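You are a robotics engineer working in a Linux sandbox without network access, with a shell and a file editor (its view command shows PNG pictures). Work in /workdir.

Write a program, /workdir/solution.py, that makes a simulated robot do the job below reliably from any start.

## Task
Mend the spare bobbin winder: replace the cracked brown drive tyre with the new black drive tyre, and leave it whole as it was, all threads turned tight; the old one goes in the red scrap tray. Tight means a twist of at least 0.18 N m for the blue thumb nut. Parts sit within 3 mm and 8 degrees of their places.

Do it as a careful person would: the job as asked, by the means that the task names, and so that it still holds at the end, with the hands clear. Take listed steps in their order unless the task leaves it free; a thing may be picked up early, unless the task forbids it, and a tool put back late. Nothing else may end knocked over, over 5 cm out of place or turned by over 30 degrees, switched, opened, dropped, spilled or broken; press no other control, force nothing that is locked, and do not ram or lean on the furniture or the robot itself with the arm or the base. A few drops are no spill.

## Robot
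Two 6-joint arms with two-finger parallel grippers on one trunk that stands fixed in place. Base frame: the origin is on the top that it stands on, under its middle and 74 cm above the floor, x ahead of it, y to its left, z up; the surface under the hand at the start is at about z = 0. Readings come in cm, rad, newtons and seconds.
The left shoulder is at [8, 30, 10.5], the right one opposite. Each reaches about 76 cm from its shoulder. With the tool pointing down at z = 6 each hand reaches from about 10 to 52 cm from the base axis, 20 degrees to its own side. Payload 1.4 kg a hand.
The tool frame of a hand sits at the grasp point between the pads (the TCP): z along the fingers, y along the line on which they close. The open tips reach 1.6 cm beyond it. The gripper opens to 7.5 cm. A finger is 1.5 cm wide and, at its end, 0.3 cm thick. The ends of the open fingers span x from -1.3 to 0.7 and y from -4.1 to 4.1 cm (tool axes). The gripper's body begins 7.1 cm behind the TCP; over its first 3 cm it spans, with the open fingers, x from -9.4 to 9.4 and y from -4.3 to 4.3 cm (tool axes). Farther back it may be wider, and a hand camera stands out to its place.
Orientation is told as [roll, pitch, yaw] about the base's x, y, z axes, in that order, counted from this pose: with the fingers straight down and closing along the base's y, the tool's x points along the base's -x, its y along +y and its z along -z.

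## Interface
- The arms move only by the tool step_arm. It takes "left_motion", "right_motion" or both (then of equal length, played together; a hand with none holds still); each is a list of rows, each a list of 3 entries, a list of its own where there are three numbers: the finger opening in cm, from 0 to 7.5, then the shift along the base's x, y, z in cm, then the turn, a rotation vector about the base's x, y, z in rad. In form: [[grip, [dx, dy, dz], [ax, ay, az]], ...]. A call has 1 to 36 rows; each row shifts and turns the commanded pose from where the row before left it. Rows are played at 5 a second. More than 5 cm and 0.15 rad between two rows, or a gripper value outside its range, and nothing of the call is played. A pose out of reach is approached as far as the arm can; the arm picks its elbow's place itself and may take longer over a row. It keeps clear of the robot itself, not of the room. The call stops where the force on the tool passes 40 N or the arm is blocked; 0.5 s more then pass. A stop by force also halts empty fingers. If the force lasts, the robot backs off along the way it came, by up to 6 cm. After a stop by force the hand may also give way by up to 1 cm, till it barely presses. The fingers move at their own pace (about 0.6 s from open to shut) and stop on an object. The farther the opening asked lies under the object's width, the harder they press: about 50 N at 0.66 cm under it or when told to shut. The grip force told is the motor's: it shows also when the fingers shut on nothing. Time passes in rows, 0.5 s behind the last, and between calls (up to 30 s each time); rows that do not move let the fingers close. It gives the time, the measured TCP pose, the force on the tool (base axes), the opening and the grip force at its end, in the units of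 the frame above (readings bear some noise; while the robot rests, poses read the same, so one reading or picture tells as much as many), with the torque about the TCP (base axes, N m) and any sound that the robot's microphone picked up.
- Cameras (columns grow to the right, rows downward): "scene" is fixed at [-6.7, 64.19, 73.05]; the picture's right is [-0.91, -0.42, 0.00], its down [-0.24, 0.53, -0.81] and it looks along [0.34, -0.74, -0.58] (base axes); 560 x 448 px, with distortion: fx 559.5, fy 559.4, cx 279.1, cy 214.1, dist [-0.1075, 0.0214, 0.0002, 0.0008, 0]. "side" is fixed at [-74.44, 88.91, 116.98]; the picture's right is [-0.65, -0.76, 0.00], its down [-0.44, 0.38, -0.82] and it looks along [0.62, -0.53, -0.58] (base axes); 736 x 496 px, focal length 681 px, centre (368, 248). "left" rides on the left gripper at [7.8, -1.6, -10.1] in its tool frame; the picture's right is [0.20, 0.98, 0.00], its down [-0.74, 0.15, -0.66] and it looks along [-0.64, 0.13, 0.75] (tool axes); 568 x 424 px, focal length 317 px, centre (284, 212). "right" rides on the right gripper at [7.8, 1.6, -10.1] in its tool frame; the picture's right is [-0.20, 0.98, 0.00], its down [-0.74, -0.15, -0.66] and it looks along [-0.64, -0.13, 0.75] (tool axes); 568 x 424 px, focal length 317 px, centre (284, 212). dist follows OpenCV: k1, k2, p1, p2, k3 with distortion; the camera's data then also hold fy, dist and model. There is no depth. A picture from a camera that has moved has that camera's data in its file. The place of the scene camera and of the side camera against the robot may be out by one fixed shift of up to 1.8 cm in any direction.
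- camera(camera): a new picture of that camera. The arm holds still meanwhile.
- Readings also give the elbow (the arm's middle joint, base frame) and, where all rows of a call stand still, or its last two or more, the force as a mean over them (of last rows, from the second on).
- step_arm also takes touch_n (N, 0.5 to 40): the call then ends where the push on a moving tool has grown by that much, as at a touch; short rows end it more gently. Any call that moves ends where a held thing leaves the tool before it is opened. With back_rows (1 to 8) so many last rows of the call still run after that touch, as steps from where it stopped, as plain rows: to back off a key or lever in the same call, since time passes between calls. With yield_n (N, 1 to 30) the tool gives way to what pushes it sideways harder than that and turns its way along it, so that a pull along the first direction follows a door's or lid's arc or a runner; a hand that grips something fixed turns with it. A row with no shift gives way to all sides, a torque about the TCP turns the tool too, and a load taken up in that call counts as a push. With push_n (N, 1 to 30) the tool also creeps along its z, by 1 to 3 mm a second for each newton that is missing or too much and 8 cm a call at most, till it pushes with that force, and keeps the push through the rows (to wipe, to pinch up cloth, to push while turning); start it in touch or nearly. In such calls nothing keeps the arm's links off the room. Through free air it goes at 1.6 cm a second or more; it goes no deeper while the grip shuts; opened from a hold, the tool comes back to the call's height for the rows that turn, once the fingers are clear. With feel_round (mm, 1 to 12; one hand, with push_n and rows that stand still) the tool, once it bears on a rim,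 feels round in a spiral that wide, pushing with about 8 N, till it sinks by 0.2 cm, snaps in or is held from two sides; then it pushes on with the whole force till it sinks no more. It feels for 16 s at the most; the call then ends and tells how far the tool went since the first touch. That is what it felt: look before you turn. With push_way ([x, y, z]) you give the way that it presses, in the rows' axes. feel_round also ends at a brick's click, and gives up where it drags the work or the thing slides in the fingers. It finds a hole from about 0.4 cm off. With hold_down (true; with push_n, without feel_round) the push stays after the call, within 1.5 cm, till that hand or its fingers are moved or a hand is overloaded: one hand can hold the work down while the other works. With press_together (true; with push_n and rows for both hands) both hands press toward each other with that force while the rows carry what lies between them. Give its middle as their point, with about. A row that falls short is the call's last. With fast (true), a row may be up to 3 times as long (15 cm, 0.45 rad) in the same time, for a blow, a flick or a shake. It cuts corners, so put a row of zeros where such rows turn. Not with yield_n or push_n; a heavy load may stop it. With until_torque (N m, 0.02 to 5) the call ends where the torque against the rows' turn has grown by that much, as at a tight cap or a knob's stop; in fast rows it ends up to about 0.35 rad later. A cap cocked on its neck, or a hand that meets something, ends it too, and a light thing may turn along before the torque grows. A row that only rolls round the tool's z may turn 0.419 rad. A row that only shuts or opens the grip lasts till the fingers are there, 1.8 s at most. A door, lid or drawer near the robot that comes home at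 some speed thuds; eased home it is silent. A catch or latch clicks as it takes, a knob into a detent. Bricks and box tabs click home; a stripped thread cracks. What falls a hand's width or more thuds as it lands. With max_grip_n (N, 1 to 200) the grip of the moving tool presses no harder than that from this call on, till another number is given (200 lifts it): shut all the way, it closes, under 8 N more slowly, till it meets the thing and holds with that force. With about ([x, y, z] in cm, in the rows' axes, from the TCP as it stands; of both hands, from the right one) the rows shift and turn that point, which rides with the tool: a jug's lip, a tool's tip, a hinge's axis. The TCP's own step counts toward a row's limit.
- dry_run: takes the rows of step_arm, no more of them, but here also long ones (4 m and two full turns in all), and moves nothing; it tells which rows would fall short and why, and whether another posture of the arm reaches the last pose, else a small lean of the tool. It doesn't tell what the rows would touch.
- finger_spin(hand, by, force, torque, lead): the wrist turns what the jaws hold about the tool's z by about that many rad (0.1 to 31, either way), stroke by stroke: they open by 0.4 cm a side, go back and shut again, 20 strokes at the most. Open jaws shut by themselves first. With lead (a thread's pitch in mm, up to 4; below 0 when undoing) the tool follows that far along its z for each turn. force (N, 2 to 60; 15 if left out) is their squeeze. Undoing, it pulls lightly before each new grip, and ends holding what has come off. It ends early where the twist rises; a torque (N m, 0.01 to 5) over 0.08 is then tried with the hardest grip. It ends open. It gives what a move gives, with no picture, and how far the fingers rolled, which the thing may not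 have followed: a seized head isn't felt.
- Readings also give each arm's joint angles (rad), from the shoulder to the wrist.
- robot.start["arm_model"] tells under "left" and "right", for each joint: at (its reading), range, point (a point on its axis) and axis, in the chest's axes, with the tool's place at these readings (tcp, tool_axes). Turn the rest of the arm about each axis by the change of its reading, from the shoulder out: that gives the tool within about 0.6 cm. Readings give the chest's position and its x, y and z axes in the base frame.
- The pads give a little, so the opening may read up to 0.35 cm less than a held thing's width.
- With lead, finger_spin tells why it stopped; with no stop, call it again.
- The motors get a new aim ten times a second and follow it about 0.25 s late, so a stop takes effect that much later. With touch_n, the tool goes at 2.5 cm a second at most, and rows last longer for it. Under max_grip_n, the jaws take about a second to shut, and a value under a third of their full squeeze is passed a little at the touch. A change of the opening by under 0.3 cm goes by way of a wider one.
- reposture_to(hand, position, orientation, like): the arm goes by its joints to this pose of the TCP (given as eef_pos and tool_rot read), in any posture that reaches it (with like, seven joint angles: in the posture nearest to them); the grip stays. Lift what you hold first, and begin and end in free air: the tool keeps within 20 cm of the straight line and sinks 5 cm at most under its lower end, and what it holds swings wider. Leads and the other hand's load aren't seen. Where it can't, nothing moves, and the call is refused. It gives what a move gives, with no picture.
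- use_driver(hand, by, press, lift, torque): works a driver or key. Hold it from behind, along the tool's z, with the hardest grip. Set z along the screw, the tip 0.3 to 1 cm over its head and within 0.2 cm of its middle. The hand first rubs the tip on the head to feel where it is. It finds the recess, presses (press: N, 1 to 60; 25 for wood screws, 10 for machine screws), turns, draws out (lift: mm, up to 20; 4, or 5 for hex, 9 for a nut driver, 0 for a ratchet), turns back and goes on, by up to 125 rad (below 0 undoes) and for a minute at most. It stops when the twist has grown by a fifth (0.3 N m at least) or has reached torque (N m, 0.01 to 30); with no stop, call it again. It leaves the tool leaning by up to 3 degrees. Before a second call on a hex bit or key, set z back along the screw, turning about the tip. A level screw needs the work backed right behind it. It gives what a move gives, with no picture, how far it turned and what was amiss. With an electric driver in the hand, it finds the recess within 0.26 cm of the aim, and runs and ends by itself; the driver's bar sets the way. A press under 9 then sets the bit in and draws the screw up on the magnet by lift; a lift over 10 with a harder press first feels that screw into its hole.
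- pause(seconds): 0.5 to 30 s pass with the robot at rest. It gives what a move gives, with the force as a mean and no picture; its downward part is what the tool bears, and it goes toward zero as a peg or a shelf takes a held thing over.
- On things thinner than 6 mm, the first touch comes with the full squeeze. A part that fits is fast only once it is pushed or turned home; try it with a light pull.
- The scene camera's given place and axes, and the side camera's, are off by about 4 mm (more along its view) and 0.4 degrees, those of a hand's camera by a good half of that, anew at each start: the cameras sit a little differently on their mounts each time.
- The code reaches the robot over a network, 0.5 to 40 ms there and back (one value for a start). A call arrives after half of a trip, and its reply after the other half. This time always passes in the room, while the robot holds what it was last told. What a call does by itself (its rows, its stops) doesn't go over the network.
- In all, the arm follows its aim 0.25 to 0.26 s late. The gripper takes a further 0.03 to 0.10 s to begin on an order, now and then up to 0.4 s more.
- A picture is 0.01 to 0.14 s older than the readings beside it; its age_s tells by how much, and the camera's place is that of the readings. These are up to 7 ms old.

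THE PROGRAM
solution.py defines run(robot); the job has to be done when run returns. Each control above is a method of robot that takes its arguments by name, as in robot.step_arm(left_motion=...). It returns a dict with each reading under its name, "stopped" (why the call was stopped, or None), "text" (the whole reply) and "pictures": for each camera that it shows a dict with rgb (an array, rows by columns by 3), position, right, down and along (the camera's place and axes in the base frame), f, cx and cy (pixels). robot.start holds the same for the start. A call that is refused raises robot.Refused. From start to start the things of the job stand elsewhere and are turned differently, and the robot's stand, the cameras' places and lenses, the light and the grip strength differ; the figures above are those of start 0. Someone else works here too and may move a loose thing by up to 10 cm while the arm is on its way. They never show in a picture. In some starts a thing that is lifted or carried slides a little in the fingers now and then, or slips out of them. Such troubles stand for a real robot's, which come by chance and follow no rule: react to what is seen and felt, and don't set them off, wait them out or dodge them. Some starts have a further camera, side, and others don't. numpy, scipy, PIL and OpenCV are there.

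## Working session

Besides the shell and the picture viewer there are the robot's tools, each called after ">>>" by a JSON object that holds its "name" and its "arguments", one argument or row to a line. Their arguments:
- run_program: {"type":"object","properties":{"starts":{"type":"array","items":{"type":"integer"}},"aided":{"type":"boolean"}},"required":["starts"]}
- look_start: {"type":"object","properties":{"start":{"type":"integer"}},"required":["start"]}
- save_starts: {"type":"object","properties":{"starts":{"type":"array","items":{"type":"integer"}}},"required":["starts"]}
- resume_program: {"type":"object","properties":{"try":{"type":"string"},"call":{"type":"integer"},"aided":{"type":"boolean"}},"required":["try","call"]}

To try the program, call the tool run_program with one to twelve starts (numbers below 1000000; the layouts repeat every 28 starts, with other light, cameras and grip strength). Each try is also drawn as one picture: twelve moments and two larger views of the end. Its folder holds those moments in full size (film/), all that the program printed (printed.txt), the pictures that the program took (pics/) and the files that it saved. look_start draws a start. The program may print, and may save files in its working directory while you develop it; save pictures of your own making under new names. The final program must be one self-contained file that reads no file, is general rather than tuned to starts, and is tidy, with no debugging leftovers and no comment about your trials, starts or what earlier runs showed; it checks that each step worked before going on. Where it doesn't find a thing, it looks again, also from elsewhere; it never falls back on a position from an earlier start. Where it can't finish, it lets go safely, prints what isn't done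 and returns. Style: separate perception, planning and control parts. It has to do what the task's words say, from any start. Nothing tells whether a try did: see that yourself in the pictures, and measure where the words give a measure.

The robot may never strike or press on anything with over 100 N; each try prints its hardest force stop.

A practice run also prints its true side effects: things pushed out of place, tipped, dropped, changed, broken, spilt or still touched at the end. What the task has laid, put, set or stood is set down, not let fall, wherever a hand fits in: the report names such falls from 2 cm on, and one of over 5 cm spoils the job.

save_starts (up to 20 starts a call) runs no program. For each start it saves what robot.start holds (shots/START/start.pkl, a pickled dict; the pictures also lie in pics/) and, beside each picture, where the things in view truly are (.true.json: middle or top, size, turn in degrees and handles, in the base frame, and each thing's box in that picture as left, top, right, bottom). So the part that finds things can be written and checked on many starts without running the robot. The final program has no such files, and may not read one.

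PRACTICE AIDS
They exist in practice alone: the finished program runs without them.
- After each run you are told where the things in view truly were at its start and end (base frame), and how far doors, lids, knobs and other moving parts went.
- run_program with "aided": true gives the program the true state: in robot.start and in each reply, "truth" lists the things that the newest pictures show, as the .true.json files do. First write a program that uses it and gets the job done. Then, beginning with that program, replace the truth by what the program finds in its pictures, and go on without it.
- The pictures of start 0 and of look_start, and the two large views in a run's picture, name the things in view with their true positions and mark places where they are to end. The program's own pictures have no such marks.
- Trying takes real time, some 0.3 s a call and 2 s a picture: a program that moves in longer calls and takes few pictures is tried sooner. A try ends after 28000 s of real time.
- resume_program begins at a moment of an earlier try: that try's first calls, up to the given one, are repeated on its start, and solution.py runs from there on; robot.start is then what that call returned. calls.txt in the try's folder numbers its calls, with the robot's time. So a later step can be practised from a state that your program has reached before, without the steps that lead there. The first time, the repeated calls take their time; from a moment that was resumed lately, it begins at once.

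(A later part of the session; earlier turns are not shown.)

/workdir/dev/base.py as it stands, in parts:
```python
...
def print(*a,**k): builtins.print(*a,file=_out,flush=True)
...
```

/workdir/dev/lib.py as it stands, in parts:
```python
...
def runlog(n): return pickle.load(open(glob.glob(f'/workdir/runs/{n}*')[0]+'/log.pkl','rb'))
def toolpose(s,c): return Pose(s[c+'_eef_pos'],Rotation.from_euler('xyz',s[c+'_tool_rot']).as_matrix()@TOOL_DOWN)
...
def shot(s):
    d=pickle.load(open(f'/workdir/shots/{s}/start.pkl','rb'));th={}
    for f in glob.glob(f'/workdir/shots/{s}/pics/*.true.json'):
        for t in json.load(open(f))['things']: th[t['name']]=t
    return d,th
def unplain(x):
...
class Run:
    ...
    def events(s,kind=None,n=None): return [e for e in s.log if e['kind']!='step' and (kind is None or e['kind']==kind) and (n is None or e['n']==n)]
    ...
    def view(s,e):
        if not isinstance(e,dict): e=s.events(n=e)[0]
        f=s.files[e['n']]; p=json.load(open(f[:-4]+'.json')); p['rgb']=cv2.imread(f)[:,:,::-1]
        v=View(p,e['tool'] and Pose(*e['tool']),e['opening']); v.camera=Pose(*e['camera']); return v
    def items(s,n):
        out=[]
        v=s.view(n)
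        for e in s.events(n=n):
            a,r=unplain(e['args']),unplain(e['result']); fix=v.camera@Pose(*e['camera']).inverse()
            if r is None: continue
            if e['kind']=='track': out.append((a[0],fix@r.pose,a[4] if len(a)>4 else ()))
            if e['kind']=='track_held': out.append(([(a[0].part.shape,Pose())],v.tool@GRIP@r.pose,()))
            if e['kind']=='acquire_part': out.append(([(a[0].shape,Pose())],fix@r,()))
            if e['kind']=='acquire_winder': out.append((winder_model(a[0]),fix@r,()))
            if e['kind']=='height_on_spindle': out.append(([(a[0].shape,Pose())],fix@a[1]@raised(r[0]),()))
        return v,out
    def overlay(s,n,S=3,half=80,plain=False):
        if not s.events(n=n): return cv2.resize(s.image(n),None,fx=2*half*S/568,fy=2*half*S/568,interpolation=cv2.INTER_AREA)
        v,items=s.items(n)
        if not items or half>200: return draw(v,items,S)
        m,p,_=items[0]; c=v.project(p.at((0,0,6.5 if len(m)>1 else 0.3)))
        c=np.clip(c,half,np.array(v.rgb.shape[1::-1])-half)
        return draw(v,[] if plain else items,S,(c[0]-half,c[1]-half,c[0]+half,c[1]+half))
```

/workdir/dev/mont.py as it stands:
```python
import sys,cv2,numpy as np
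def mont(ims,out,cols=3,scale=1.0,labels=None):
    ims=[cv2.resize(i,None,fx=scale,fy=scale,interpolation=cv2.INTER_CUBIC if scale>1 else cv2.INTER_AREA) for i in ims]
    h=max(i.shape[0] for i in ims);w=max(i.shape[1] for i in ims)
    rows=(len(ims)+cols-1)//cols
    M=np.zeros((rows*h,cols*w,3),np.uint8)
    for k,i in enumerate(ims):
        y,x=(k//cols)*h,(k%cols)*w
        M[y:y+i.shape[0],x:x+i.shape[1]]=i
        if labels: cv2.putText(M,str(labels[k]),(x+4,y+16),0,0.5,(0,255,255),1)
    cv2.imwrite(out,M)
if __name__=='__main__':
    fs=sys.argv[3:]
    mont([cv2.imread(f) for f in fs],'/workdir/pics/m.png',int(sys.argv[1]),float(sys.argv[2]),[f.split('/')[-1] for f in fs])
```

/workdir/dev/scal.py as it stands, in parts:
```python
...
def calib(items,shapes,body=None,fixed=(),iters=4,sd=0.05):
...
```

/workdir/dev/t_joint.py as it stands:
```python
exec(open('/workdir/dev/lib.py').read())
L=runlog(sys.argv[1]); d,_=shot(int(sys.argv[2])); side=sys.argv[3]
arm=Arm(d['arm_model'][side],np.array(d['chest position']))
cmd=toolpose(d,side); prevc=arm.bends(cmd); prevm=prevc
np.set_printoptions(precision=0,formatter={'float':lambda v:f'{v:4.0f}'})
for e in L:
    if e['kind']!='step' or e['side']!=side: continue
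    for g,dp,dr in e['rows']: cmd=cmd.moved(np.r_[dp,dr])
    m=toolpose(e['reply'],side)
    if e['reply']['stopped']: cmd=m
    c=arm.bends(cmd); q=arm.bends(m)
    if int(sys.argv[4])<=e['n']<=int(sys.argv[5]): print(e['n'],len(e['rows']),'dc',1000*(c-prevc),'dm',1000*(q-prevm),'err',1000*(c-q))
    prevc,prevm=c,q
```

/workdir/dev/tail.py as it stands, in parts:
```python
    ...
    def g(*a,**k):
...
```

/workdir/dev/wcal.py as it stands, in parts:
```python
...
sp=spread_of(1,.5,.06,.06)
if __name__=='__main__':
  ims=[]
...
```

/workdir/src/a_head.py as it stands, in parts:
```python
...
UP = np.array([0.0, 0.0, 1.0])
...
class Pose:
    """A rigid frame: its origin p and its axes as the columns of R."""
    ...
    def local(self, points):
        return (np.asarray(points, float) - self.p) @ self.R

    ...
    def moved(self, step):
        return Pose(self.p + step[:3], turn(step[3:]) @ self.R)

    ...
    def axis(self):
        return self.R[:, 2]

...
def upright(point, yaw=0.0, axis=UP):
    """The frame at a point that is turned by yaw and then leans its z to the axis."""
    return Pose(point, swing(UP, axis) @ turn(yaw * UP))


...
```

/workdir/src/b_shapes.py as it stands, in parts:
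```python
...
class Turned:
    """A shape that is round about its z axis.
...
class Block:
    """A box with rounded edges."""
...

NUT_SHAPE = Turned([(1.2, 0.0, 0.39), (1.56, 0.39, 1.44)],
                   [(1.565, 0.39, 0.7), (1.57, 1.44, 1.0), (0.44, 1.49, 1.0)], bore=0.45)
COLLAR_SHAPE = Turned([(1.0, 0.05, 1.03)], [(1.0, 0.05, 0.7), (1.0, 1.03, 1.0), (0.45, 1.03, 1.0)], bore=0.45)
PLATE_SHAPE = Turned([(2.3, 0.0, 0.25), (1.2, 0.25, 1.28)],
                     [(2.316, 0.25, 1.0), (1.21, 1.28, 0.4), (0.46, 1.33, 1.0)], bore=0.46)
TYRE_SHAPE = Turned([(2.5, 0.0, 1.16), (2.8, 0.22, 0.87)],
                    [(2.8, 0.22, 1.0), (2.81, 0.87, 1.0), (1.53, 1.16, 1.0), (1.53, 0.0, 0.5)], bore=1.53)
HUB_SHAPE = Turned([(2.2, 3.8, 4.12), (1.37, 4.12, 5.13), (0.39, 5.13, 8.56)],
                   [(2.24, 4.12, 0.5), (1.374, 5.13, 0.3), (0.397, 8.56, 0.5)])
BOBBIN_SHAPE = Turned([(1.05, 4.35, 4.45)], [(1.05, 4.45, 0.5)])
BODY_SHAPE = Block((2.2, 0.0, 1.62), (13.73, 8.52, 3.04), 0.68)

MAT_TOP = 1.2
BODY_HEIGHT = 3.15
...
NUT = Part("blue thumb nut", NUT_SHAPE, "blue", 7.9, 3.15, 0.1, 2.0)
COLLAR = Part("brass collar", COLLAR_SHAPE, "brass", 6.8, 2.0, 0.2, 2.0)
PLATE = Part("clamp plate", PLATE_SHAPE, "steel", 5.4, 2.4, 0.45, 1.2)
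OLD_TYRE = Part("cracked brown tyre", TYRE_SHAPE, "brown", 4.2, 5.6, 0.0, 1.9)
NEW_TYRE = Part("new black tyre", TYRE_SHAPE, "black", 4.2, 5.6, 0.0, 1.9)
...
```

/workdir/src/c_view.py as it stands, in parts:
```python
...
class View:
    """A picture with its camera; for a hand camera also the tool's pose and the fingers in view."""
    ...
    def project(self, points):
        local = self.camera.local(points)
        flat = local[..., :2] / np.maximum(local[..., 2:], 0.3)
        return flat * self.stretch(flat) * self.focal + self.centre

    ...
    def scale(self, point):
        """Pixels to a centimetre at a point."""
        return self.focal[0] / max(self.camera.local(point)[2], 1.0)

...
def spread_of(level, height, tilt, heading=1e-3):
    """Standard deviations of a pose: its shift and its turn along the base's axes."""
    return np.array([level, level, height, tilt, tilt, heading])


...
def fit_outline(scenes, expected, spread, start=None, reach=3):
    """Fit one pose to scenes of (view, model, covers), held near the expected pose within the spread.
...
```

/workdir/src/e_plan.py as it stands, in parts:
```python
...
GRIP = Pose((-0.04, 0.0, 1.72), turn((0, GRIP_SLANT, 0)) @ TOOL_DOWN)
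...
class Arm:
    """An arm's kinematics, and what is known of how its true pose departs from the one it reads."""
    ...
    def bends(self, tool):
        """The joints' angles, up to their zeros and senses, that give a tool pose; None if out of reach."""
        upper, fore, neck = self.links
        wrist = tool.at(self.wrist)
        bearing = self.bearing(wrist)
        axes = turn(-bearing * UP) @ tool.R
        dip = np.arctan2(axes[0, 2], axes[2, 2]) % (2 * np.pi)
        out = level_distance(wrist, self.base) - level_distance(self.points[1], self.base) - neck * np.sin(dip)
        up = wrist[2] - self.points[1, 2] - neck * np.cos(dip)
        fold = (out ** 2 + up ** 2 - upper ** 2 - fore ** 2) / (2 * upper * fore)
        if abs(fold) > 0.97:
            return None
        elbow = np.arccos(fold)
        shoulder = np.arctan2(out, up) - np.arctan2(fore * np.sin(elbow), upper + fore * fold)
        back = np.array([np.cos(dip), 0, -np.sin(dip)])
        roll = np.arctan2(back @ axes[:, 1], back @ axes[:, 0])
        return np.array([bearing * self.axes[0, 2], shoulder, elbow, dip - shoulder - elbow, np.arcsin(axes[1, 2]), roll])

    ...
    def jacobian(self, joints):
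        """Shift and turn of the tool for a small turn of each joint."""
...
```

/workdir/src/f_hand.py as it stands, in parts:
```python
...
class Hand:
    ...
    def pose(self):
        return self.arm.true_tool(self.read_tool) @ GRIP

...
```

```bash
cd /workdir; cat > dev/rcal.py <<'E'
import lib
from lib import *
from scal import calib
KEY={NUT:('nut',1.6),COLLAR:('co',1.1),PLATE:('pl',1.4),OLD_TYRE:('old',1.2),NEW_TYRE:('new',1.2)}
def true_winder(t):
    c,y,_=t['W']; return upright((c[0],c[1],1.2),np.radians(y))@Pose((-2.2,0,0))
def gather(runs):
    items=[];held=[]
    for n in runs:
        r=Run(n); last={}
        for e in r.events('track'):
            a,f=unplain(e['args']),unplain(e['result']); model=a[0]; t=e['truth']
            if f.quality<0.55: continue
            h=r.events('track_held',e['n'])
            if len(model)==1: items.append((r.view(e),model,upright(f.pose.p),(),spread_of(.5,.3,.03 if abs(f.pose.axis[2])>.99 else .5)));continue
            if h:
                part=unplain(h[0]['args'])[0].part; c,_,tilt=t[KEY[part][0]]
                rel=true_winder(t).local(np.array(c)-KEY[part][1]/2*UP)
                if rel[2]>8.6 and tilt<4:
                    v=r.view(e); held.append((part,v,model,f.pose,a[4],rel,f'{n}:{e["n"]}'))
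            elif len(model)<7: items.append((r.view(e),model,f.pose,(),spread_of(.5,.3,.03,.05)))
            elif t['nut'][0][2]==9.9 and abs(model[-1][1].p[2]-7.9)<1e-6: items.append((r.view(e),model,f.pose,(),spread_of(.5,.3,.03,.05)))
    return items,held
def anchored(held):
    out=[]
    for part,v,model,w,cov,rel,tag in held:
        w=fit_outline([(v,model,cov)],w,spread_of(.3,.3,.01,.03),reach=1).pose
        out.append((v,[(part.shape,Pose())],w@Pose(rel),(),spread_of(.04,.04,.02)))
    return out
def report(held):
    errs={}
    for (part,*_),(v,m,p,_,_) in zip(held,anchored(held)):
        f=fit_outline([(v,m,())],p,spread_of(.5,.5,.03)); g=v.tool@GRIP
        errs.setdefault(part.name,[]).append(np.r_[(f.pose.p-p.p)@g.R,(f.pose.axis-p.axis)@g.R[:,:2],f.quality])
    for k,x in errs.items(): print(k,len(x),np.mean(x,0).round(3),np.std(x,0).round(3))
if __name__=='__main__':
    np.set_printoptions(precision=3)
    items,held=gather(sys.argv[1:]); print(len(items),len(held))
    report(held)
    NUT_SHAPE.rims[1]=(1.45,1.59,1.0)
    calib(items+anchored(held),[NUT_SHAPE,COLLAR_SHAPE,PLATE_SHAPE,TYRE_SHAPE,HUB_SHAPE,BOBBIN_SHAPE],BODY_SHAPE)
    report(held)
E
cd dev; python rcal.py 7
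```

```text
62 27
new black tyre 3 [-0.012  0.017 -0.039 -0.023  0.003  0.685] [0.005 0.008 0.019 0.014 0.004 0.008]
clamp plate 6 [0.072 0.037 0.008 0.002 0.001 0.892] [0.03  0.028 0.028 0.003 0.002 0.013]
brass collar 9 [-0.093  0.058  0.061  0.001 -0.     0.868] [0.028 0.036 0.045 0.01  0.003 0.009]
blue thumb nut 9 [-0.081  0.042  0.056 -0.005  0.007  0.617] [0.053 0.027 0.042 0.005 0.004 0.008]
q 0.783 0.638
q 0.815 0.665
q 0.819 0.658
q 0.816 0.667
[(1.458, 0.151, 0.7), (1.45, 1.584, 1.0), (0.419, 1.488, 1.0)]
[(0.993, 0.007, 0.7), (1.006, 1.006, 1.0), (0.448, 1.046, 1.0)]
[(2.304, 0.299, 1.0), (1.206, 1.284, 0.4), (0.44, 1.349, 1.0)]
[(2.786, 0.181, 1.0), (2.803, 0.907, 1.0), (1.54, 1.121, 1.0), (1.545, 0.006, 0.5)]
[(2.24, 4.12, 0.5), (1.376, 5.168, 0.3), (0.411, 8.543, 0.5)]
[(1.04, 4.515, 0.5)]
body [2.178, 0.0, 1.703] [13.686, 8.494, 3.001] 0.734955492145927
new black tyre 3 [-0.    -0.042 -0.032 -0.016  0.     0.739] [0.013 0.003 0.029 0.016 0.005 0.011]
clamp plate 6 [ 0.014  0.03   0.028 -0.001  0.     0.904] [0.03  0.025 0.029 0.003 0.002 0.012]
brass collar 9 [ 0.003  0.033 -0.009 -0.001 -0.     0.899] [0.023 0.034 0.038 0.009 0.003 0.015]
blue thumb nut 9 [-0.011  0.04  -0.015  0.012  0.006  0.86 ] [0.064 0.024 0.042 0.007 0.005 0.015]
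```

```bash
cd /workdir; python - <<'E'
def sub(f,a,b):
    s=open(f).read(); assert a in s,(f,a); open(f,'w').write(s.replace(a,b,1))
s=open('/workdir/src/b_shapes.py').read()
a=s.index('NUT_SHAPE = '); b=s.index('MAT_TOP = ')
s=s[:a]+'''NUT_SHAPE = Turned([(1.43, 0.15, 1.58), (1.55, 0.33, 1.4)],
                   [(1.458, 0.151, 0.7), (1.45, 1.584, 1.0), (0.42, 1.49, 1.0)], bore=0.52)
COLLAR_SHAPE = Turned([(0.99, 0.02, 1.0)], [(0.993, 0.01, 0.7), (1.006, 1.006, 1.0), (0.448, 1.046, 1.0)], bore=0.45)
PLATE_SHAPE = Turned([(2.3, 0.0, 0.29), (1.2, 0.29, 1.28)],
                     [(2.304, 0.3, 1.0), (1.206, 1.284, 0.4), (0.44, 1.35, 1.0)], bore=0.45)
TYRE_SHAPE = Turned([(2.5, 0.0, 1.12), (2.78, 0.19, 0.9)],
                    [(2.786, 0.18, 1.0), (2.803, 0.907, 1.0), (1.54, 1.12, 1.0), (1.54, 0.0, 0.5)], bore=1.54)
HUB_SHAPE = Turned([(2.2, 3.8, 4.12), (1.37, 4.12, 5.16), (0.39, 5.16, 8.54)],
                   [(2.24, 4.12, 0.5), (1.376, 5.168, 0.3), (0.41, 8.543, 0.5)])
BOBBIN_SHAPE = Turned([(1.04, 4.4, 4.5)], [(1.04, 4.515, 0.5)])
BODY_SHAPE = Block((2.18, 0.0, 1.7), (13.69, 8.49, 3.0), 0.73)

'''+s[b:]
open('/workdir/src/b_shapes.py','w').write(s)
sub('/workdir/dev/rcal.py','    NUT_SHAPE.rims[1]=(1.45,1.59,1.0)\n','')
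E
python - <<'E'
exec(open('/workdir/dev/lib.py').read())
r=Run(7); ims=[r.overlay(n,4,45,True) for n in (424,436)]+[r.overlay(310,1.5,120,True)]
best=[]
for tag,c,x in runlog('005'):
    for t in x.get('truth',[]):
        if t['name']=='blue thumb nut' and c!='scene':
            v=View(x['pictures'][c]); u=v.project(np.array(t['centre']))
            if 25<u[0]<540 and 25<u[1]<400: best.append((v.scale(np.array(t['centre'])),t['centre'],t['tilt'],v.rgb[int(u[1])-25:int(u[1])+25,int(u[0])-25:int(u[0])+25,::-1]))
best.sort(key=lambda b:-b[0])
for b in best[:1]: print(b[:3]); ims.append(cv2.resize(b[3],(360,360),interpolation=cv2.INTER_CUBIC))
mont(ims,'/workdir/pics/m.png',4)
E
```

```text
Traceback (most recent call last):
  File "<stdin>", line 2, in <module>
  File "<string>", line 58, in overlay
  File "<string>", line 40, in image
KeyError: 310
```

```bash
cd /workdir; python - <<'E'
exec(open('/workdir/dev/lib.py').read())
r=Run(7); near=lambda k:min(r.files,key=lambda c:abs(c-k)); ims=[r.overlay(near(n),4,45,True) for n in (424,436)]+[r.overlay(near(310),1.5,120,True)]
best=[]
for tag,c,x in runlog('005'):
    for t in x.get('truth',[]):
        if t['name']=='blue thumb nut' and c!='scene':
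            v=View(x['pictures'][c]); u=v.project(np.array(t['centre']))
            if 25<u[0]<540 and 25<u[1]<400: best.append((v.scale(np.array(t['centre'])),t['centre'],t['tilt'],v.rgb[int(u[1])-25:int(u[1])+25,int(u[0])-25:int(u[0])+25,::-1]))
best.sort(key=lambda b:-b[0])
for b in best[:1]: print(b[:3]); ims.append(cv2.resize(b[3],(360,360),interpolation=cv2.INTER_CUBIC))
mont(ims,'/workdir/pics/m.png',4)
E
```

```text
(np.float64(10.629473390404328), [53.8, 1.6, 0.8], 180)
```

View /workdir/pics/m.png

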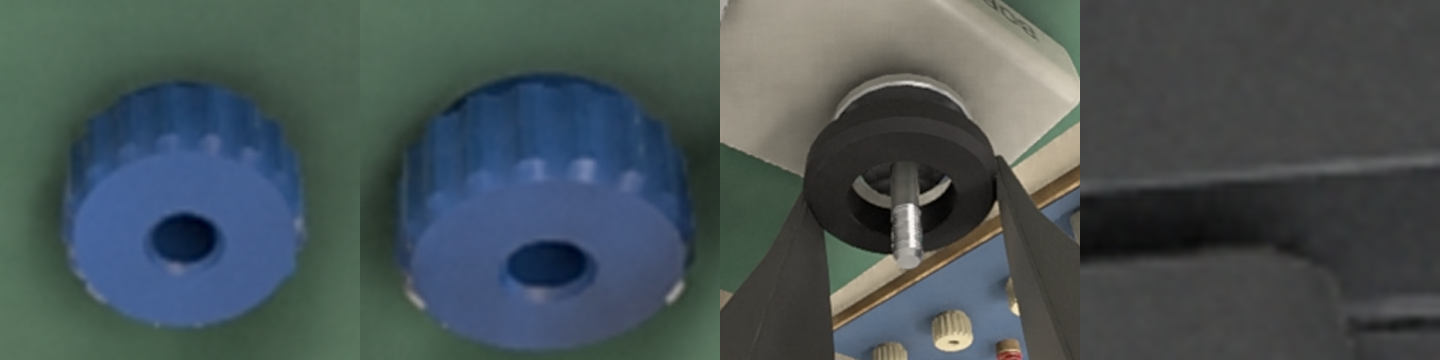

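```bash
cd /workdir; python dev/t_joint.py 007 15 right 10 80 | cut -d' ' -f1,2,3- | sed -E 's/dm \[[^]]*\]//' | head -42;  python dev/t_joint.py 007 15 right 585 612 | sed -E 's/dm \[[^]]*\]//'
```

```text
11 4 dc [  40  -40   40  -32  -32  -40]  err [   7  -18   15   -9   -8  -12]
12 4 dc [ -41   39  -38   31   33   40]  err [  -5   10   -8    1    8    6]
13 4 dc [  40  -41   41  -33  -32  -40]  err [   5  -15    6   -4   -7   -9]
14 4 dc [ -40   39  -39   31   33   40]  err [  -6   15   -8    2    7    5]
15 1 dc [   0    0    0    0    0    0]  err [  -6   14   -8    3    7    5]
17 1 dc [   0    0    0    0    0    0]  err [  -6   15   -9    3    7    5]
19 1 dc [   0    0    0    0    0    0]  err [  -6   15   -9    3    7    5]
25 25 dc [ 969 -220  145 -175   -9    9]  err [   3   13  -20    4   -7   -2]
27 25 dc [-980  255 -196  218   44   -5]  err [  -5   19  -23   10   -8   -1]
35 21 dc [ 779 -898  922  -22 -233 -1631]  err [   6  -11   11    6  -10  -13]
37 17 dc [ 130  738 -784   56    4  -41]  err [   3    6   -8    3   -3   -3]
39 4 dc [   2  -15  113 -106   -5   -1]  err [  -0   -6   -7    5   -4    3]
41 1 dc [   3   10   19  -21  -12   11]  err [   2    2    1   -0   -5    8]
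43 1 dc [   2    4    6   -5   -2  -15]  err [   2    7    3   -2   -6   -3]
45 1 dc [   2    3    2   -2   -2   -1]  err [   2   10    1    2  -10   -4]
47 1 dc [   0    0    0    0    0    0]  err [   1    8   -0    2   -9   -5]
48 26 dc [   2  -10    9   -5  453 3404]  err [  -4   17  -16   12   -8   20]
49 1 dc [   4    2  -38   39    1  -19]  err [  -0   -1  -24   18   -9    2]
50 1 dc [  -0   -2  -29   28    0    0]  err [   0  -12  -41   31   -6    3]
51 1 dc [   0   32  -14   19   -1   -2]  err [   1    3  -33   28   -6    0]
52 1 dc [   0    0    0    0    0    0]  err [   0   -0  -11    9   -4    1]
53 26 dc [  -4  -49   61  -79 -462 -3404]  err [   0    7  -14    8   -3   -6]
56 1 dc [ -12   28   -8   11   24   31]  err [  -7    9  -13    9    2    9]
58 1 dc [  -4    2    3    1  -15    8]  err [  -7    7   -9    7   -6    7]
60 1 dc [   0    0    0    0    0    0]  err [  -5    3   -7    6   -3    4]
61 26 dc [  17  -14   15   -4  452 3389]  err [  -4   11  -18   14  -15   16]
62 1 dc [   4    8  -37   36    7  -15]  err [  -1   10  -40   33  -10    1]
63 1 dc [  -0   -2  -29   28    0    0]  err [  -4  -11  -44   33   -8    3]
64 1 dc [   4   31  -12   17    1   -2]  err [  -2    3  -33   29   -5    0]
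65 1 dc [   0    0    0    0    0    0]  err [  -0    4  -32   22   -5   -0]
66 26 dc [ -23  -40   50  -85 -479 -3385]  err [  -6   10  -21   15   -2   -0]
69 1 dc [   0   19   12   14   34   11]  err [  -6    5   -8    7    5    9]
71 1 dc [   0  -27    1  -11   -7   -1]  err [  -7  -21   -7   -1    0    8]
73 1 dc [   0   -5   -1   -1   -7   -6]  err [  -3  -14   -9    5   -7    2]
75 1 dc [   1   29    5   10   -3    9]  err [  -3   14   -4   13   -9    5]
77 1 dc [   0    7    2    3   -1  -16]  err [  -2    8   -4   11   -4   -3]
78 1 dc [   0    0    0    0    0    0]  err [  -5    3   -2    9   -1    3]
79 26 dc [   7  -39   45  -42  460 3399]  err [  -7   13  -20   24  -11   16]
80 1 dc [   7    5  -33   26    4  -15]  err [  -3   15  -48   41   -8    3]
586 1 dc [   0    0    0    0    0    0]  err [ -10   -2  -15   13   -3    2]
587 36 dc [  -3  -47   66 -238 -117 -1231]  err [  -9   -4  -15   18   -7  -20]
588 36 dc [ -12   12  -14   34 -242 -1177]  err [ -12    7  -26   37    3  -14]
589 29 dc [  -6   44  -58  203  -73 -977]  err [  -8    8  -26   30    7  -14]
590 1 dc [  11  -13    4  -11  -20   11]  err [  -3   -2  -24   23  -12   -3]
591 1 dc [   0    0    0    0    0    0]  err [  -3   -2  -16    7   -5   -5]
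592 25 dc [  13   33  -43   49  468 3369]  err [  -0   18  -28   15    0    5]
595 1 dc [  11  -28   50  -42  -13   -3]  err [   8   -9   -5    3  -11   -2]
597 1 dc [   0    0    0    0    0    0]  err [   1   -2  -11    6   -9   -6]
598 36 dc [  -1  -47   66 -241 -122 -1232]  err [  -5   -5   -7   12   -1  -18]
599 36 dc [ -12   15  -18   38 -247 -1176]  err [  -9    8  -24   34   17  -16]
600 29 dc [  -7   46  -61  209  -72 -977]  err [ -10    6  -19   21   26  -18]
601 1 dc [  12  -11   -3   -2  -40   16]  err [  -3   -4  -22   21    1   -3]
602 1 dc [   0    0    0    0    0    0]  err [  -7   -4   -6   -1    3   -3]
603 25 dc [  -7   24  -30   38  516 3374]  err [  -7   20  -24    8   -3   -1]
606 1 dc [   6  -15   48  -49  -40  -18]  err [  -1    6    8   -9  -19  -18]
608 1 dc [   7   -4   19  -14  -18   -6]  err [   2    4   -3   -1  -11  -19]
610 1 dc [   7   -8  -21   10   20   -5]  err [   2   -4  -20    3   -3  -19]
612 1 dc [  -1   -1   -4   -3  -13    5]  err [   2   -5  -19   -0  -16  -16]
```

```bash
cd /workdir; R=runs/007_start15; awk '$1>=45 && $1<=53 || $1>=60 && $1<=65 || $1>=168 && $1<=186 || $1>=462 && $1<=467' $R/trace.txt | grep '^ *[0-9]* *\. \|TRUE\|loose [TF]' | sed 's/right joints.*//' | tr -s ' '| cut -c1-170; grep height_on $R/trace.txt | sed 's/.*-> //' | tr '\n' ' '
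```

```text
 45 . R 1r g5.5 d[-0.02,0.00,-0.16] r[-0.00,0.00,0.00] -> [26.02,-2.50,10.87] [-0.04,-0.20,-0.76] F[0, -1, 0] T[-0.03,0.00,0.03] w5.59/0 
 47 . R 1r g0.0 d[0.00,0.00,0.00] r[0.00,0.00,0.00] {'max_grip_n': 25.0} -> [26.01,-2.50,10.79] [-0.04,-0.20,-0.76] F[1, 0, 2] T[-0.13,0.16,0.04] w3.07/23 
 48 . R 26r g0.0 d[0.77,-0.54,0.07] r[0.15,0.08,3.40] -> [26.53,-3.16,10.73] [0.03,-0.26,2.61] F[-1, -1, 0] T[-0.14,0.23,-0.02] w3.07/22 
 48 TRUE co[25.9,-1.9,8.6]y-80.0t0 nut[25.9,-1.9,10.0]y110.0t0
 49 . R 1r g0.0 d[-0.16,0.00,0.88] r[-0.01,0.00,-0.01] -> [26.48,-3.16,10.85] [0.05,-0.26,2.60] F[0, -3, -5] T[0.07,-0.12,0.05] w3.07/22 
 49 TRUE nut[25.9,-1.9,10.0]y109.0t0
 50 . R 1r g0.0 d[-0.00,-0.00,0.81] r[0.00,-0.00,0.00] -> [26.48,-3.24,10.89] [0.06,-0.26,2.60] F[-3, -2, -8] T[0.14,-0.10,0.02] w3.07/20 
 50 < nut_is_loose False
 51 . R 1r g0.0 d[-0.05,-0.08,-0.65] r[-0.03,0.02,-0.00] -> [26.52,-3.27,10.90] [0.08,-0.26,2.59] F[-2, -2, -4] T[0.27,-0.19,0.00] w3.07/21 
 52 . R 1r g5.5 d[0.00,0.00,0.00] r[0.00,0.00,0.00] -> [26.57,-3.20,11.36] [0.08,-0.26,2.59] F[-1, 0, -1] T[0.02,0.06,-0.02] w5.55/0 
 52 TRUE nut[25.9,-1.9,9.9]y109.0t0
 53 . R 26r g5.5 d[-0.31,0.80,0.00] r[-0.15,-0.08,-3.40] -> [26.18,-2.52,11.52] [-0.01,-0.21,-0.78] F[-2, -3, -1] T[0.00,0.04,0.03] w5.55/0 
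 60 . R 1r g0.0 d[0.00,0.00,0.00] r[0.00,0.00,0.00] {'max_grip_n': 25.0} -> [26.30,-2.75,10.79] [-0.05,-0.21,-0.75] F[0, 0, 0] T[-0.03,-0.11,-0.05] w3.11/23 
 61 . R 26r g0.0 d[0.34,-0.32,0.07] r[0.15,0.08,3.40] -> [26.41,-3.11,10.83] [0.03,-0.27,2.61] F[-2, -1, 0] T[0.14,-0.01,-0.05] w3.11/24 
 61 TRUE nut[25.9,-1.9,10.0]y-57.0t0
 62 . R 1r g0.0 d[-0.24,0.11,0.66] r[-0.01,0.01,-0.01] -> [26.29,-3.11,10.89] [0.04,-0.27,2.61] F[-2, -3, -3] T[0.14,-0.10,0.01] w3.11/23 
 63 . R 1r g0.0 d[-0.00,-0.00,0.81] r[0.00,-0.00,0.00] -> [26.22,-3.10,10.97] [0.07,-0.27,2.61] F[-1, -2, -8] T[0.06,0.00,0.01] w3.11/23 
 63 < nut_is_loose False
 64 . R 1r g0.0 d[-0.19,0.01,-0.67] r[-0.03,0.02,0.00] -> [26.21,-3.06,10.99] [0.08,-0.27,2.60] F[-2, -4, -5] T[0.26,-0.14,-0.03] w3.11/23 
 65 . R 1r g5.5 d[0.00,0.00,0.00] r[0.00,0.00,0.00] -> [26.17,-3.21,11.06] [0.09,-0.27,2.60] F[-1, -1, -2] T[0.04,-0.05,0.01] w5.51/0 
 169 . R 1r g5.5 d[-0.34,-0.04,0.37] r[0.02,-0.01,0.02] -> [26.04,-2.61,11.45] [-0.05,-0.20,-0.76] F[1, 0, 1] T[-0.04,0.03,-0.04] w5.55/0 
 171 . R 1r g0.0 d[0.00,0.00,0.00] r[0.00,0.00,0.00] {'max_grip_n': 25.0} -> [26.04,-2.57,11.44] [-0.05,-0.20,-0.76] F[2, 2, 0] T[-0.13,0.12,-0.03] w3.11/23 
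 172 . R 26r g0.0 d[0.61,-0.53,0.07] r[0.16,0.07,3.40] -> [26.40,-3.10,11.51] [0.05,-0.25,2.61] F[1, -1, 0] T[0.14,-0.02,-0.04] w3.11/23 
 172 TRUE nut[25.9,-1.9,10.6]y58.0t0
 173 . R 1r g0.0 d[0.01,0.02,-0.24] r[-0.01,0.00,-0.01] -> [26.41,-3.11,11.50] [0.05,-0.25,2.61] F[-1, -1, 1] T[0.03,0.02,0.03] w3.11/23 
 174 . R 1r g0.0 d[-0.00,-0.00,0.70] r[-0.00,0.00,0.00] -> [26.39,-3.16,11.56] [0.07,-0.25,2.61] F[-3, -4, -4] T[0.20,-0.20,-0.02] w3.11/23 
 174 < nut_is_loose False
 175 . R 1r g0.0 d[-0.01,-0.06,-0.65] r[-0.01,0.01,-0.00] -> [26.39,-3.13,11.54] [0.07,-0.25,2.61] F[-2, -2, 0] T[0.25,-0.12,0.01] w3.11/23 
 176 . R 1r g5.5 d[0.00,0.00,0.00] r[0.00,0.00,0.00] -> [26.41,-3.11,11.58] [0.07,-0.25,2.61] F[-1, -1, -1] T[0.04,0.02,0.02] w5.59/0 
 177 . R 26r g5.5 d[-0.14,0.49,0.00] r[-0.16,-0.07,-3.40] -> [26.12,-2.65,11.57] [-0.01,-0.19,-0.77] F[-2, -3, -2] T[-0.02,0.00,0.02] w5.59/0 
 180 . R 1r g0.0 d[0.00,0.00,0.00] r[0.00,0.00,0.00] {'max_grip_n': 25.0} -> [26.14,-2.62,11.58] [-0.01,-0.19,-0.77] F[0, -1, 1] T[-0.12,0.07,0.05] w3.07/22 
 181 . R 26r g0.0 d[0.70,-0.49,0.07] r[0.16,0.08,3.40] -> [26.57,-3.12,11.69] [0.08,-0.26,2.60] F[-1, -2, 1] T[0.06,0.00,-0.05] w3.07/21 
 181 TRUE nut[25.9,-1.9,10.6]y-107.0t0
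 182 . R 1r g0.0 d[-0.38,0.04,0.06] r[0.00,0.01,-0.01] -> [26.45,-3.08,11.71] [0.09,-0.26,2.59] F[0, -2, 0] T[0.04,-0.01,0.02] w3.07/21 
 183 . R 1r g0.0 d[0.00,0.00,0.70] r[-0.00,0.00,-0.00] -> [26.42,-3.11,12.20] [0.09,-0.26,2.59] F[-2, -2, -1] T[0.08,0.01,0.03] w3.07/21 
 183 TRUE nut[25.9,-1.9,11.1]y-107.0t0
 183 < nut_is_loose True
 184 . R 1r g0.0 d[0.00,0.00,0.30] r[0.00,-0.00,0.00] -> [26.45,-3.10,12.58] [0.09,-0.26,2.60] F[-1, -1, -1] T[0.03,0.00,0.02] w3.07/21 
 184 TRUE nut[25.9,-1.9,11.5]y-107.0t0
 185 . R 20r g0.0 d[11.52,-3.79,-6.20] r[-0.09,-0.02,-1.98] -> [37.60,-6.79,6.58] [0.07,-0.15,0.63] F[-2, -1, -1] T[0.02,0.02,-0.02] w3.07/22 
 185 TRUE nut[37.6,-6.0,5.6]y140.0t1
 462 . R 35r g0.0 d[-0.22,0.10,-0.07] r[-0.21,-0.09,-3.29] {'until_torque': 0.2} -> [26.13,-2.68,11.44] [-0.01,-0.18,-0.76] F[-1, -1, -1] T[-0.06,-0.06,0.04] w3.03/26 
 462 TRUE new[25.9,-1.9,6.0]y-174.0t0 pl[25.9,-1.9,7.3]y-56.0t0 nut[25.9,-1.9,10.6]y62.0t0
 464 . R 1r g0.0 d[0.03,0.43,0.30] r[0.02,-0.02,0.01] -> [26.04,-2.53,11.45] [-0.01,-0.18,-0.76] F[2, 1, 2] T[-0.37,0.33,0.05] w3.03/25 
 465 . R 1r g0.0 d[-0.09,-0.11,0.74] r[-0.00,0.00,-0.00] -> [25.97,-2.64,11.48] [-0.02,-0.19,-0.76] F[-1, -2, -5] T[0.08,0.11,0.04] w3.03/26 
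 465 < nut_is_loose False
 466 . R 1r g0.0 d[-0.07,0.15,-0.70] r[0.00,-0.00,0.00] -> [26.04,-2.56,11.46] [-0.01,-0.19,-0.76] F[1, -1, -1] T[0.03,0.13,0.04] w3.03/25 
 466 TRUE new[25.8,-1.9,6.0]y-174.0t0
 467 . R 1r g5.5 d[0.00,0.00,0.00] r[0.00,0.00,0.00] -> [25.99,-2.49,11.44] [-0.01,-0.19,-0.76] F[0, 0, 1] T[-0.01,0.03,0.03] w5.55/0 
 467 TRUE new[25.9,-1.9,6.0]y-174.0t0
(7.96,0.73) (8.03,0.72) (8.10,0.71) (8.19,0.74) (8.25,0.74) (8.30,0.73) (8.38,0.71) (8.43,0.74) (8.52,0.72) (8.59,0.69) (8.57,0.64) (8.49,0.64) (8.40,0.67) (8.33,0.65) (8.29,0.64) (8.23,0.66) (8.16,0.67) (8.08,0.68) (8.02,0.63) (7.96,0.67) (7.88,0.67) (7.89,0.68) 
```

```bash
cd /workdir; cat > dev/t_tau.py <<'E'
exec(open('/workdir/dev/lib.py').read())
L=runlog(sys.argv[1]); d,_=shot(int(sys.argv[2])); side=sys.argv[3]
arm=Arm(d['arm_model'][side],np.array(d['chest position']))
cmd=toolpose(d,side); E=[];T=[];N=[];DM=[];G=[];prev=None
for e in L:
    if e['kind']!='step' or e['side']!=side: continue
    for g,dp,dr in e['rows']: cmd=cmd.moved(np.r_[dp,dr])
    r=e['reply']; m=toolpose(r,side)
    if r['stopped']: cmd=m
    q=np.array(r[side+'_joint angles'])[Arm.MOVING]; J=arm.jacobian(q)
    tau=-J.T@np.r_[np.array(r[side+'_contact_force'])/100,r[side+'_wrist_torque']]
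    c=arm.rest+arm.bends(cmd)-arm.rest_bends
    E.append(1000*(c-q));T.append(tau);N.append(e['n']);DM.append(1000*(q-prev) if prev is not None else 0*q);prev=q;G.append(e['rows'][0][0])
E,T,DM,G=map(np.array,(E,T,DM,G)); small=np.abs(DM).max(1)[1:]<150
dE,dT=np.diff(E,axis=0)[small],np.diff(T,axis=0)[small]
K=[]
for j in range(6):
    k=1000*(dT[:,j]@dE[:,j])/(dE[:,j]@dE[:,j]); K.append(k)
    up=(DM[:,j]>4)&(G>0);dn=(DM[:,j]<-4)&(G>0)
    print(j,'K',round(k,1),'corr',np.corrcoef(dT[:,j],dE[:,j])[0,1].round(3),'resid mrad',np.std(dE[:,j]-1000*dT[:,j]/k).round(1),'moving+',(1000*T[up,j].mean()/k).round(1),(1000*T[up,j].std()/k).round(1),'moving-',(1000*T[dn,j].mean()/k).round(1),(1000*T[dn,j].std()/k).round(1))
np.set_printoptions(formatter={'float':lambda v:f'{v:4.0f}'})
for n,e,t,dm in zip(N,E,T,DM):
    if int(sys.argv[4])<=n<=int(sys.argv[5]) or n<15: print(n,'dm',dm,'tau/K',1000*t/K,'g',e-1000*t/K)
E
python dev/t_tau.py 007 15 right 370 418
```

```text
0 K 15.0 corr 0.182 resid mrad 15.9 moving+ 5.5 14.0 moving- -5.0 11.3
1 K 16.5 corr 0.258 resid mrad 35.9 moving+ -2.0 21.4 moving- -4.6 15.3
2 K 52.3 corr 0.754 resid mrad 9.2 moving+ 2.8 9.9 moving- -9.9 6.3
3 K -12.0 corr -0.259 resid mrad 29.8 moving+ 24.0 -21.7 moving- -1.8 -29.1
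4 K -0.2 corr -0.021 resid mrad 834.0 moving+ 97.6 -585.7 moving- 7.6 -759.1
5 K -1.3 corr -0.253 resid mrad 51.1 moving+ -37.8 -46.3 moving- 20.1 -53.0
11 dm [   0    0    0    0    0    0] tau/K [   3   -4    8  -39 -256  -12] g [   4  -15    8   30  201  -57]
12 dm [ -30   11  -15   19  -17  -23] tau/K [  -8  -22  -14   36 -323   38] g [   4   31    7  -33  317  -44]
13 dm [  32  -16   26  -25   17   25] tau/K [  -9   -1   11  -52 -684  -18] g [  13  -15   -4   48  630  -52]
14 dm [ -30    9  -23   23  -19  -26] tau/K [ -20  -26  -11   20 -1016   58] g [  14   40    2  -16 1013  -63]
370 dm [  -4    0    0    1    1   -2] tau/K [ -13  -27  -11   13 -243   33] g [   3   22  -26   20  359   40]
371 dm [   0    0    0   -1    0    2] tau/K [   7    2    1   -1  325  -19] g [ -18   -8  -38   35 -210   91]
372 dm [   2    0 -183  197    9   -4] tau/K [ -11  -21  -17   52 -392   15] g [   4   26  -35  -12  484   56]
374 dm [-433   32  154 -208   42  196] tau/K [ -10   18    6   -8 -409  -34] g [  -2   -5  -35   34  412 -295]
376 dm [  -7   40   94 -117    5    5] tau/K [  -9   10   -4   26 -803   -3] g [  -3    1  -20   -0  800 -331]
378 dm [  -3   19    9  -17    0    2] tau/K [ -18    2    4  -10 -958    1] g [   6    8  -27   35  951 -340]
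381 dm [   0   14   22  -33    0    0] tau/K [   7   -3   -9   34   65  -25] g [ -18    9  -11   -8  -74 -316]
383 dm [   0    5    2   -4    0    0] tau/K [ -22   10    5  -11 -1131   39] g [  10   -6  -22   32 1122 -379]
384 dm [   0    4    0   -3    0    0] tau/K [ -14   74   17   -0 -522   -6] g [   3  -70  -26   13  514 -335]
385 dm [   0    0    0    0    0    0] tau/K [ -22  106   28  -14 -516   11] g [  10  -98  -30   16  507 -352]
386 dm [   0    0    0    0    0    0] tau/K [  10  -19  -13   34  451  -18] g [ -18   13  -18   -5 -449 -312]
388 dm [   0    0    0    0   -1   -6] tau/K [  -9  -16   -6    5 -428   -6] g [   1   10  -25   24  432 -318]
389 dm [   2  -18  -56   87    0    0] tau/K [ -13  -42  -12    9 -384  -21] g [   4   30  -34   27  390 -298]
391 dm [ 438  -83 -240  312  -32 -183] tau/K [  14  -39  -22   52  904  -53] g [ -19   52  -25  -15 -830  103]
393 dm [  10   33  -14   12   -9    0] tau/K [  -5  -22  -12   29  -96    4] g [   3   40  -41   11  189   50]
396 dm [   2   24   -2   -3   -3   -7] tau/K [  10   23    8   -9  486  -15] g [ -14  -12  -36   34 -387   79]
398 dm [  -4   -5   12  -16   -2    2] tau/K [  -7    0    8  -32 -202   17] g [  -4  -17  -35   59  305   31]
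400 dm [  -1    0   -2    2   -3   -7] tau/K [ -16    2   10  -43 -736   39] g [   3  -27  -31   67  844   31]
402 dm [  -4  -18    9   -7    1    3] tau/K [  -9    7    6  -18 -472  -11] g [  -2  -21  -30   46  565   64]
404 dm [   5    7    0    9    4   -1] tau/K [   8  -27  -17   43  444  -15] g [ -14   42  -28   -8 -358   85]
406 dm [   4    6   -2   -6    5   10] tau/K [ -25  -11  -17   59 -1051   -7] g [  17   24  -28  -32 1131   49]
408 dm [  -2   -2    2   -5   -7   -9] tau/K [   4   -8    7  -37  218   10] g [ -11   -4  -35   64 -115   57]
409 dm [   0   -2   10   -8    0    0] tau/K [  18    5    9  -32  647  -15] g [ -25  -16  -37   57 -544   82]
410 dm [   0   -3   14  -13    0    0] tau/K [  14   -2   12  -51  563   23] g [ -21   -6  -41   78 -460   45]
411 dm [   0    0    6   -8    0    0] tau/K [   6    5   15  -53  228   -7] g [ -13  -14  -37   75 -125   74]
412 dm [   0   -2   17  -14    0    0] tau/K [   4   15   14  -44  151   12] g [ -11  -22  -42   68  -48   56]
413 dm [   0    0   14  -13    0    0] tau/K [   6   29   14  -26  312  -16] g [ -13  -37  -43   52 -209   83]
414 dm [   0    0    7  -12    0    0] tau/K [   7   -3    4  -18  402  -10] g [ -14   -4  -29   44 -299   77]
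415 dm [   0    0   16  -14    0    0] tau/K [   7    4    2   -5  482   21] g [ -14  -11  -31   33 -379   46]
416 dm [   2    0    9  -12    0    2] tau/K [   5   22   12  -28  236   -7] g [ -14  -29  -38   56 -133   72]
417 dm [  -4    0    1   -2    0   -2] tau/K [  18   50   19  -24  936  -32] g [ -23  -56  -35   42 -833   99]
```

```bash
cd /workdir; sed -i 's/dip - shoulder - elbow, np.arcsin(axes\[1, 2\]), roll\])/dip - shoulder - elbow, -np.arcsin(axes[1, 2]), -roll])/' src/e_plan.py; cat > dev/t_lead.py <<'E'
exec(open('/workdir/dev/lib.py').read())
L=runlog(sys.argv[1]); d,_=shot(int(sys.argv[2])); side=sys.argv[3]
cmd=toolpose(d,side); P=[];prev=cmd
for e in L:
    if e['kind']!='step' or e['side']!=side: continue
    for g,dp,dr in e['rows']: cmd=cmd.moved(np.r_[dp,dr])
    r=e['reply']; m=toolpose(r,side)
    if r['stopped']: cmd=m
    P.append((e['n'],cmd.p[2]-m.p[2],r[side+'_contact_force'][2],m.p[2],e['rows'][0][0],m.p[2]-prev.p[2],np.sum([x[1][2] for x in e['rows']])));prev=m
im=np.full((560,1900,3),255,np.uint8); X=lambda n:int(10+3*n)
for y in (160,400): cv2.line(im,(0,y),(1900,y),(0,0,0))
for y in (80,240,350,450): cv2.line(im,(0,y),(1900,y),(200,200,200))
for n in range(0,620,50): cv2.putText(im,str(n),(X(n),555),0,.4,(0,0,0))
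for a,b in zip(P,P[1:]):
    col=(0,0,255) if b[4]==0 else (255,0,0)
    cv2.line(im,(X(a[0]),int(160-80*a[1])),(X(b[0]),int(160-80*b[1])),col); cv2.line(im,(X(a[0]),int(400+10*a[2])),(X(b[0]),int(400+10*b[2])),col)
    cv2.line(im,(X(a[0]),int(545-5*a[3])),(X(b[0]),int(545-5*b[3])),(0,140,0))
    if abs(b[5])>0.15:
        for y in (160-80*b[1],400+10*b[2]): cv2.circle(im,(X(b[0]),int(y)),3,(0,160,0) if b[5]>0 else (0,0,0),-1)
cv2.imwrite('/workdir/pics/m.png',im)
E
python dev/t_lead.py 007 15 right
```

```text
(no output)
```

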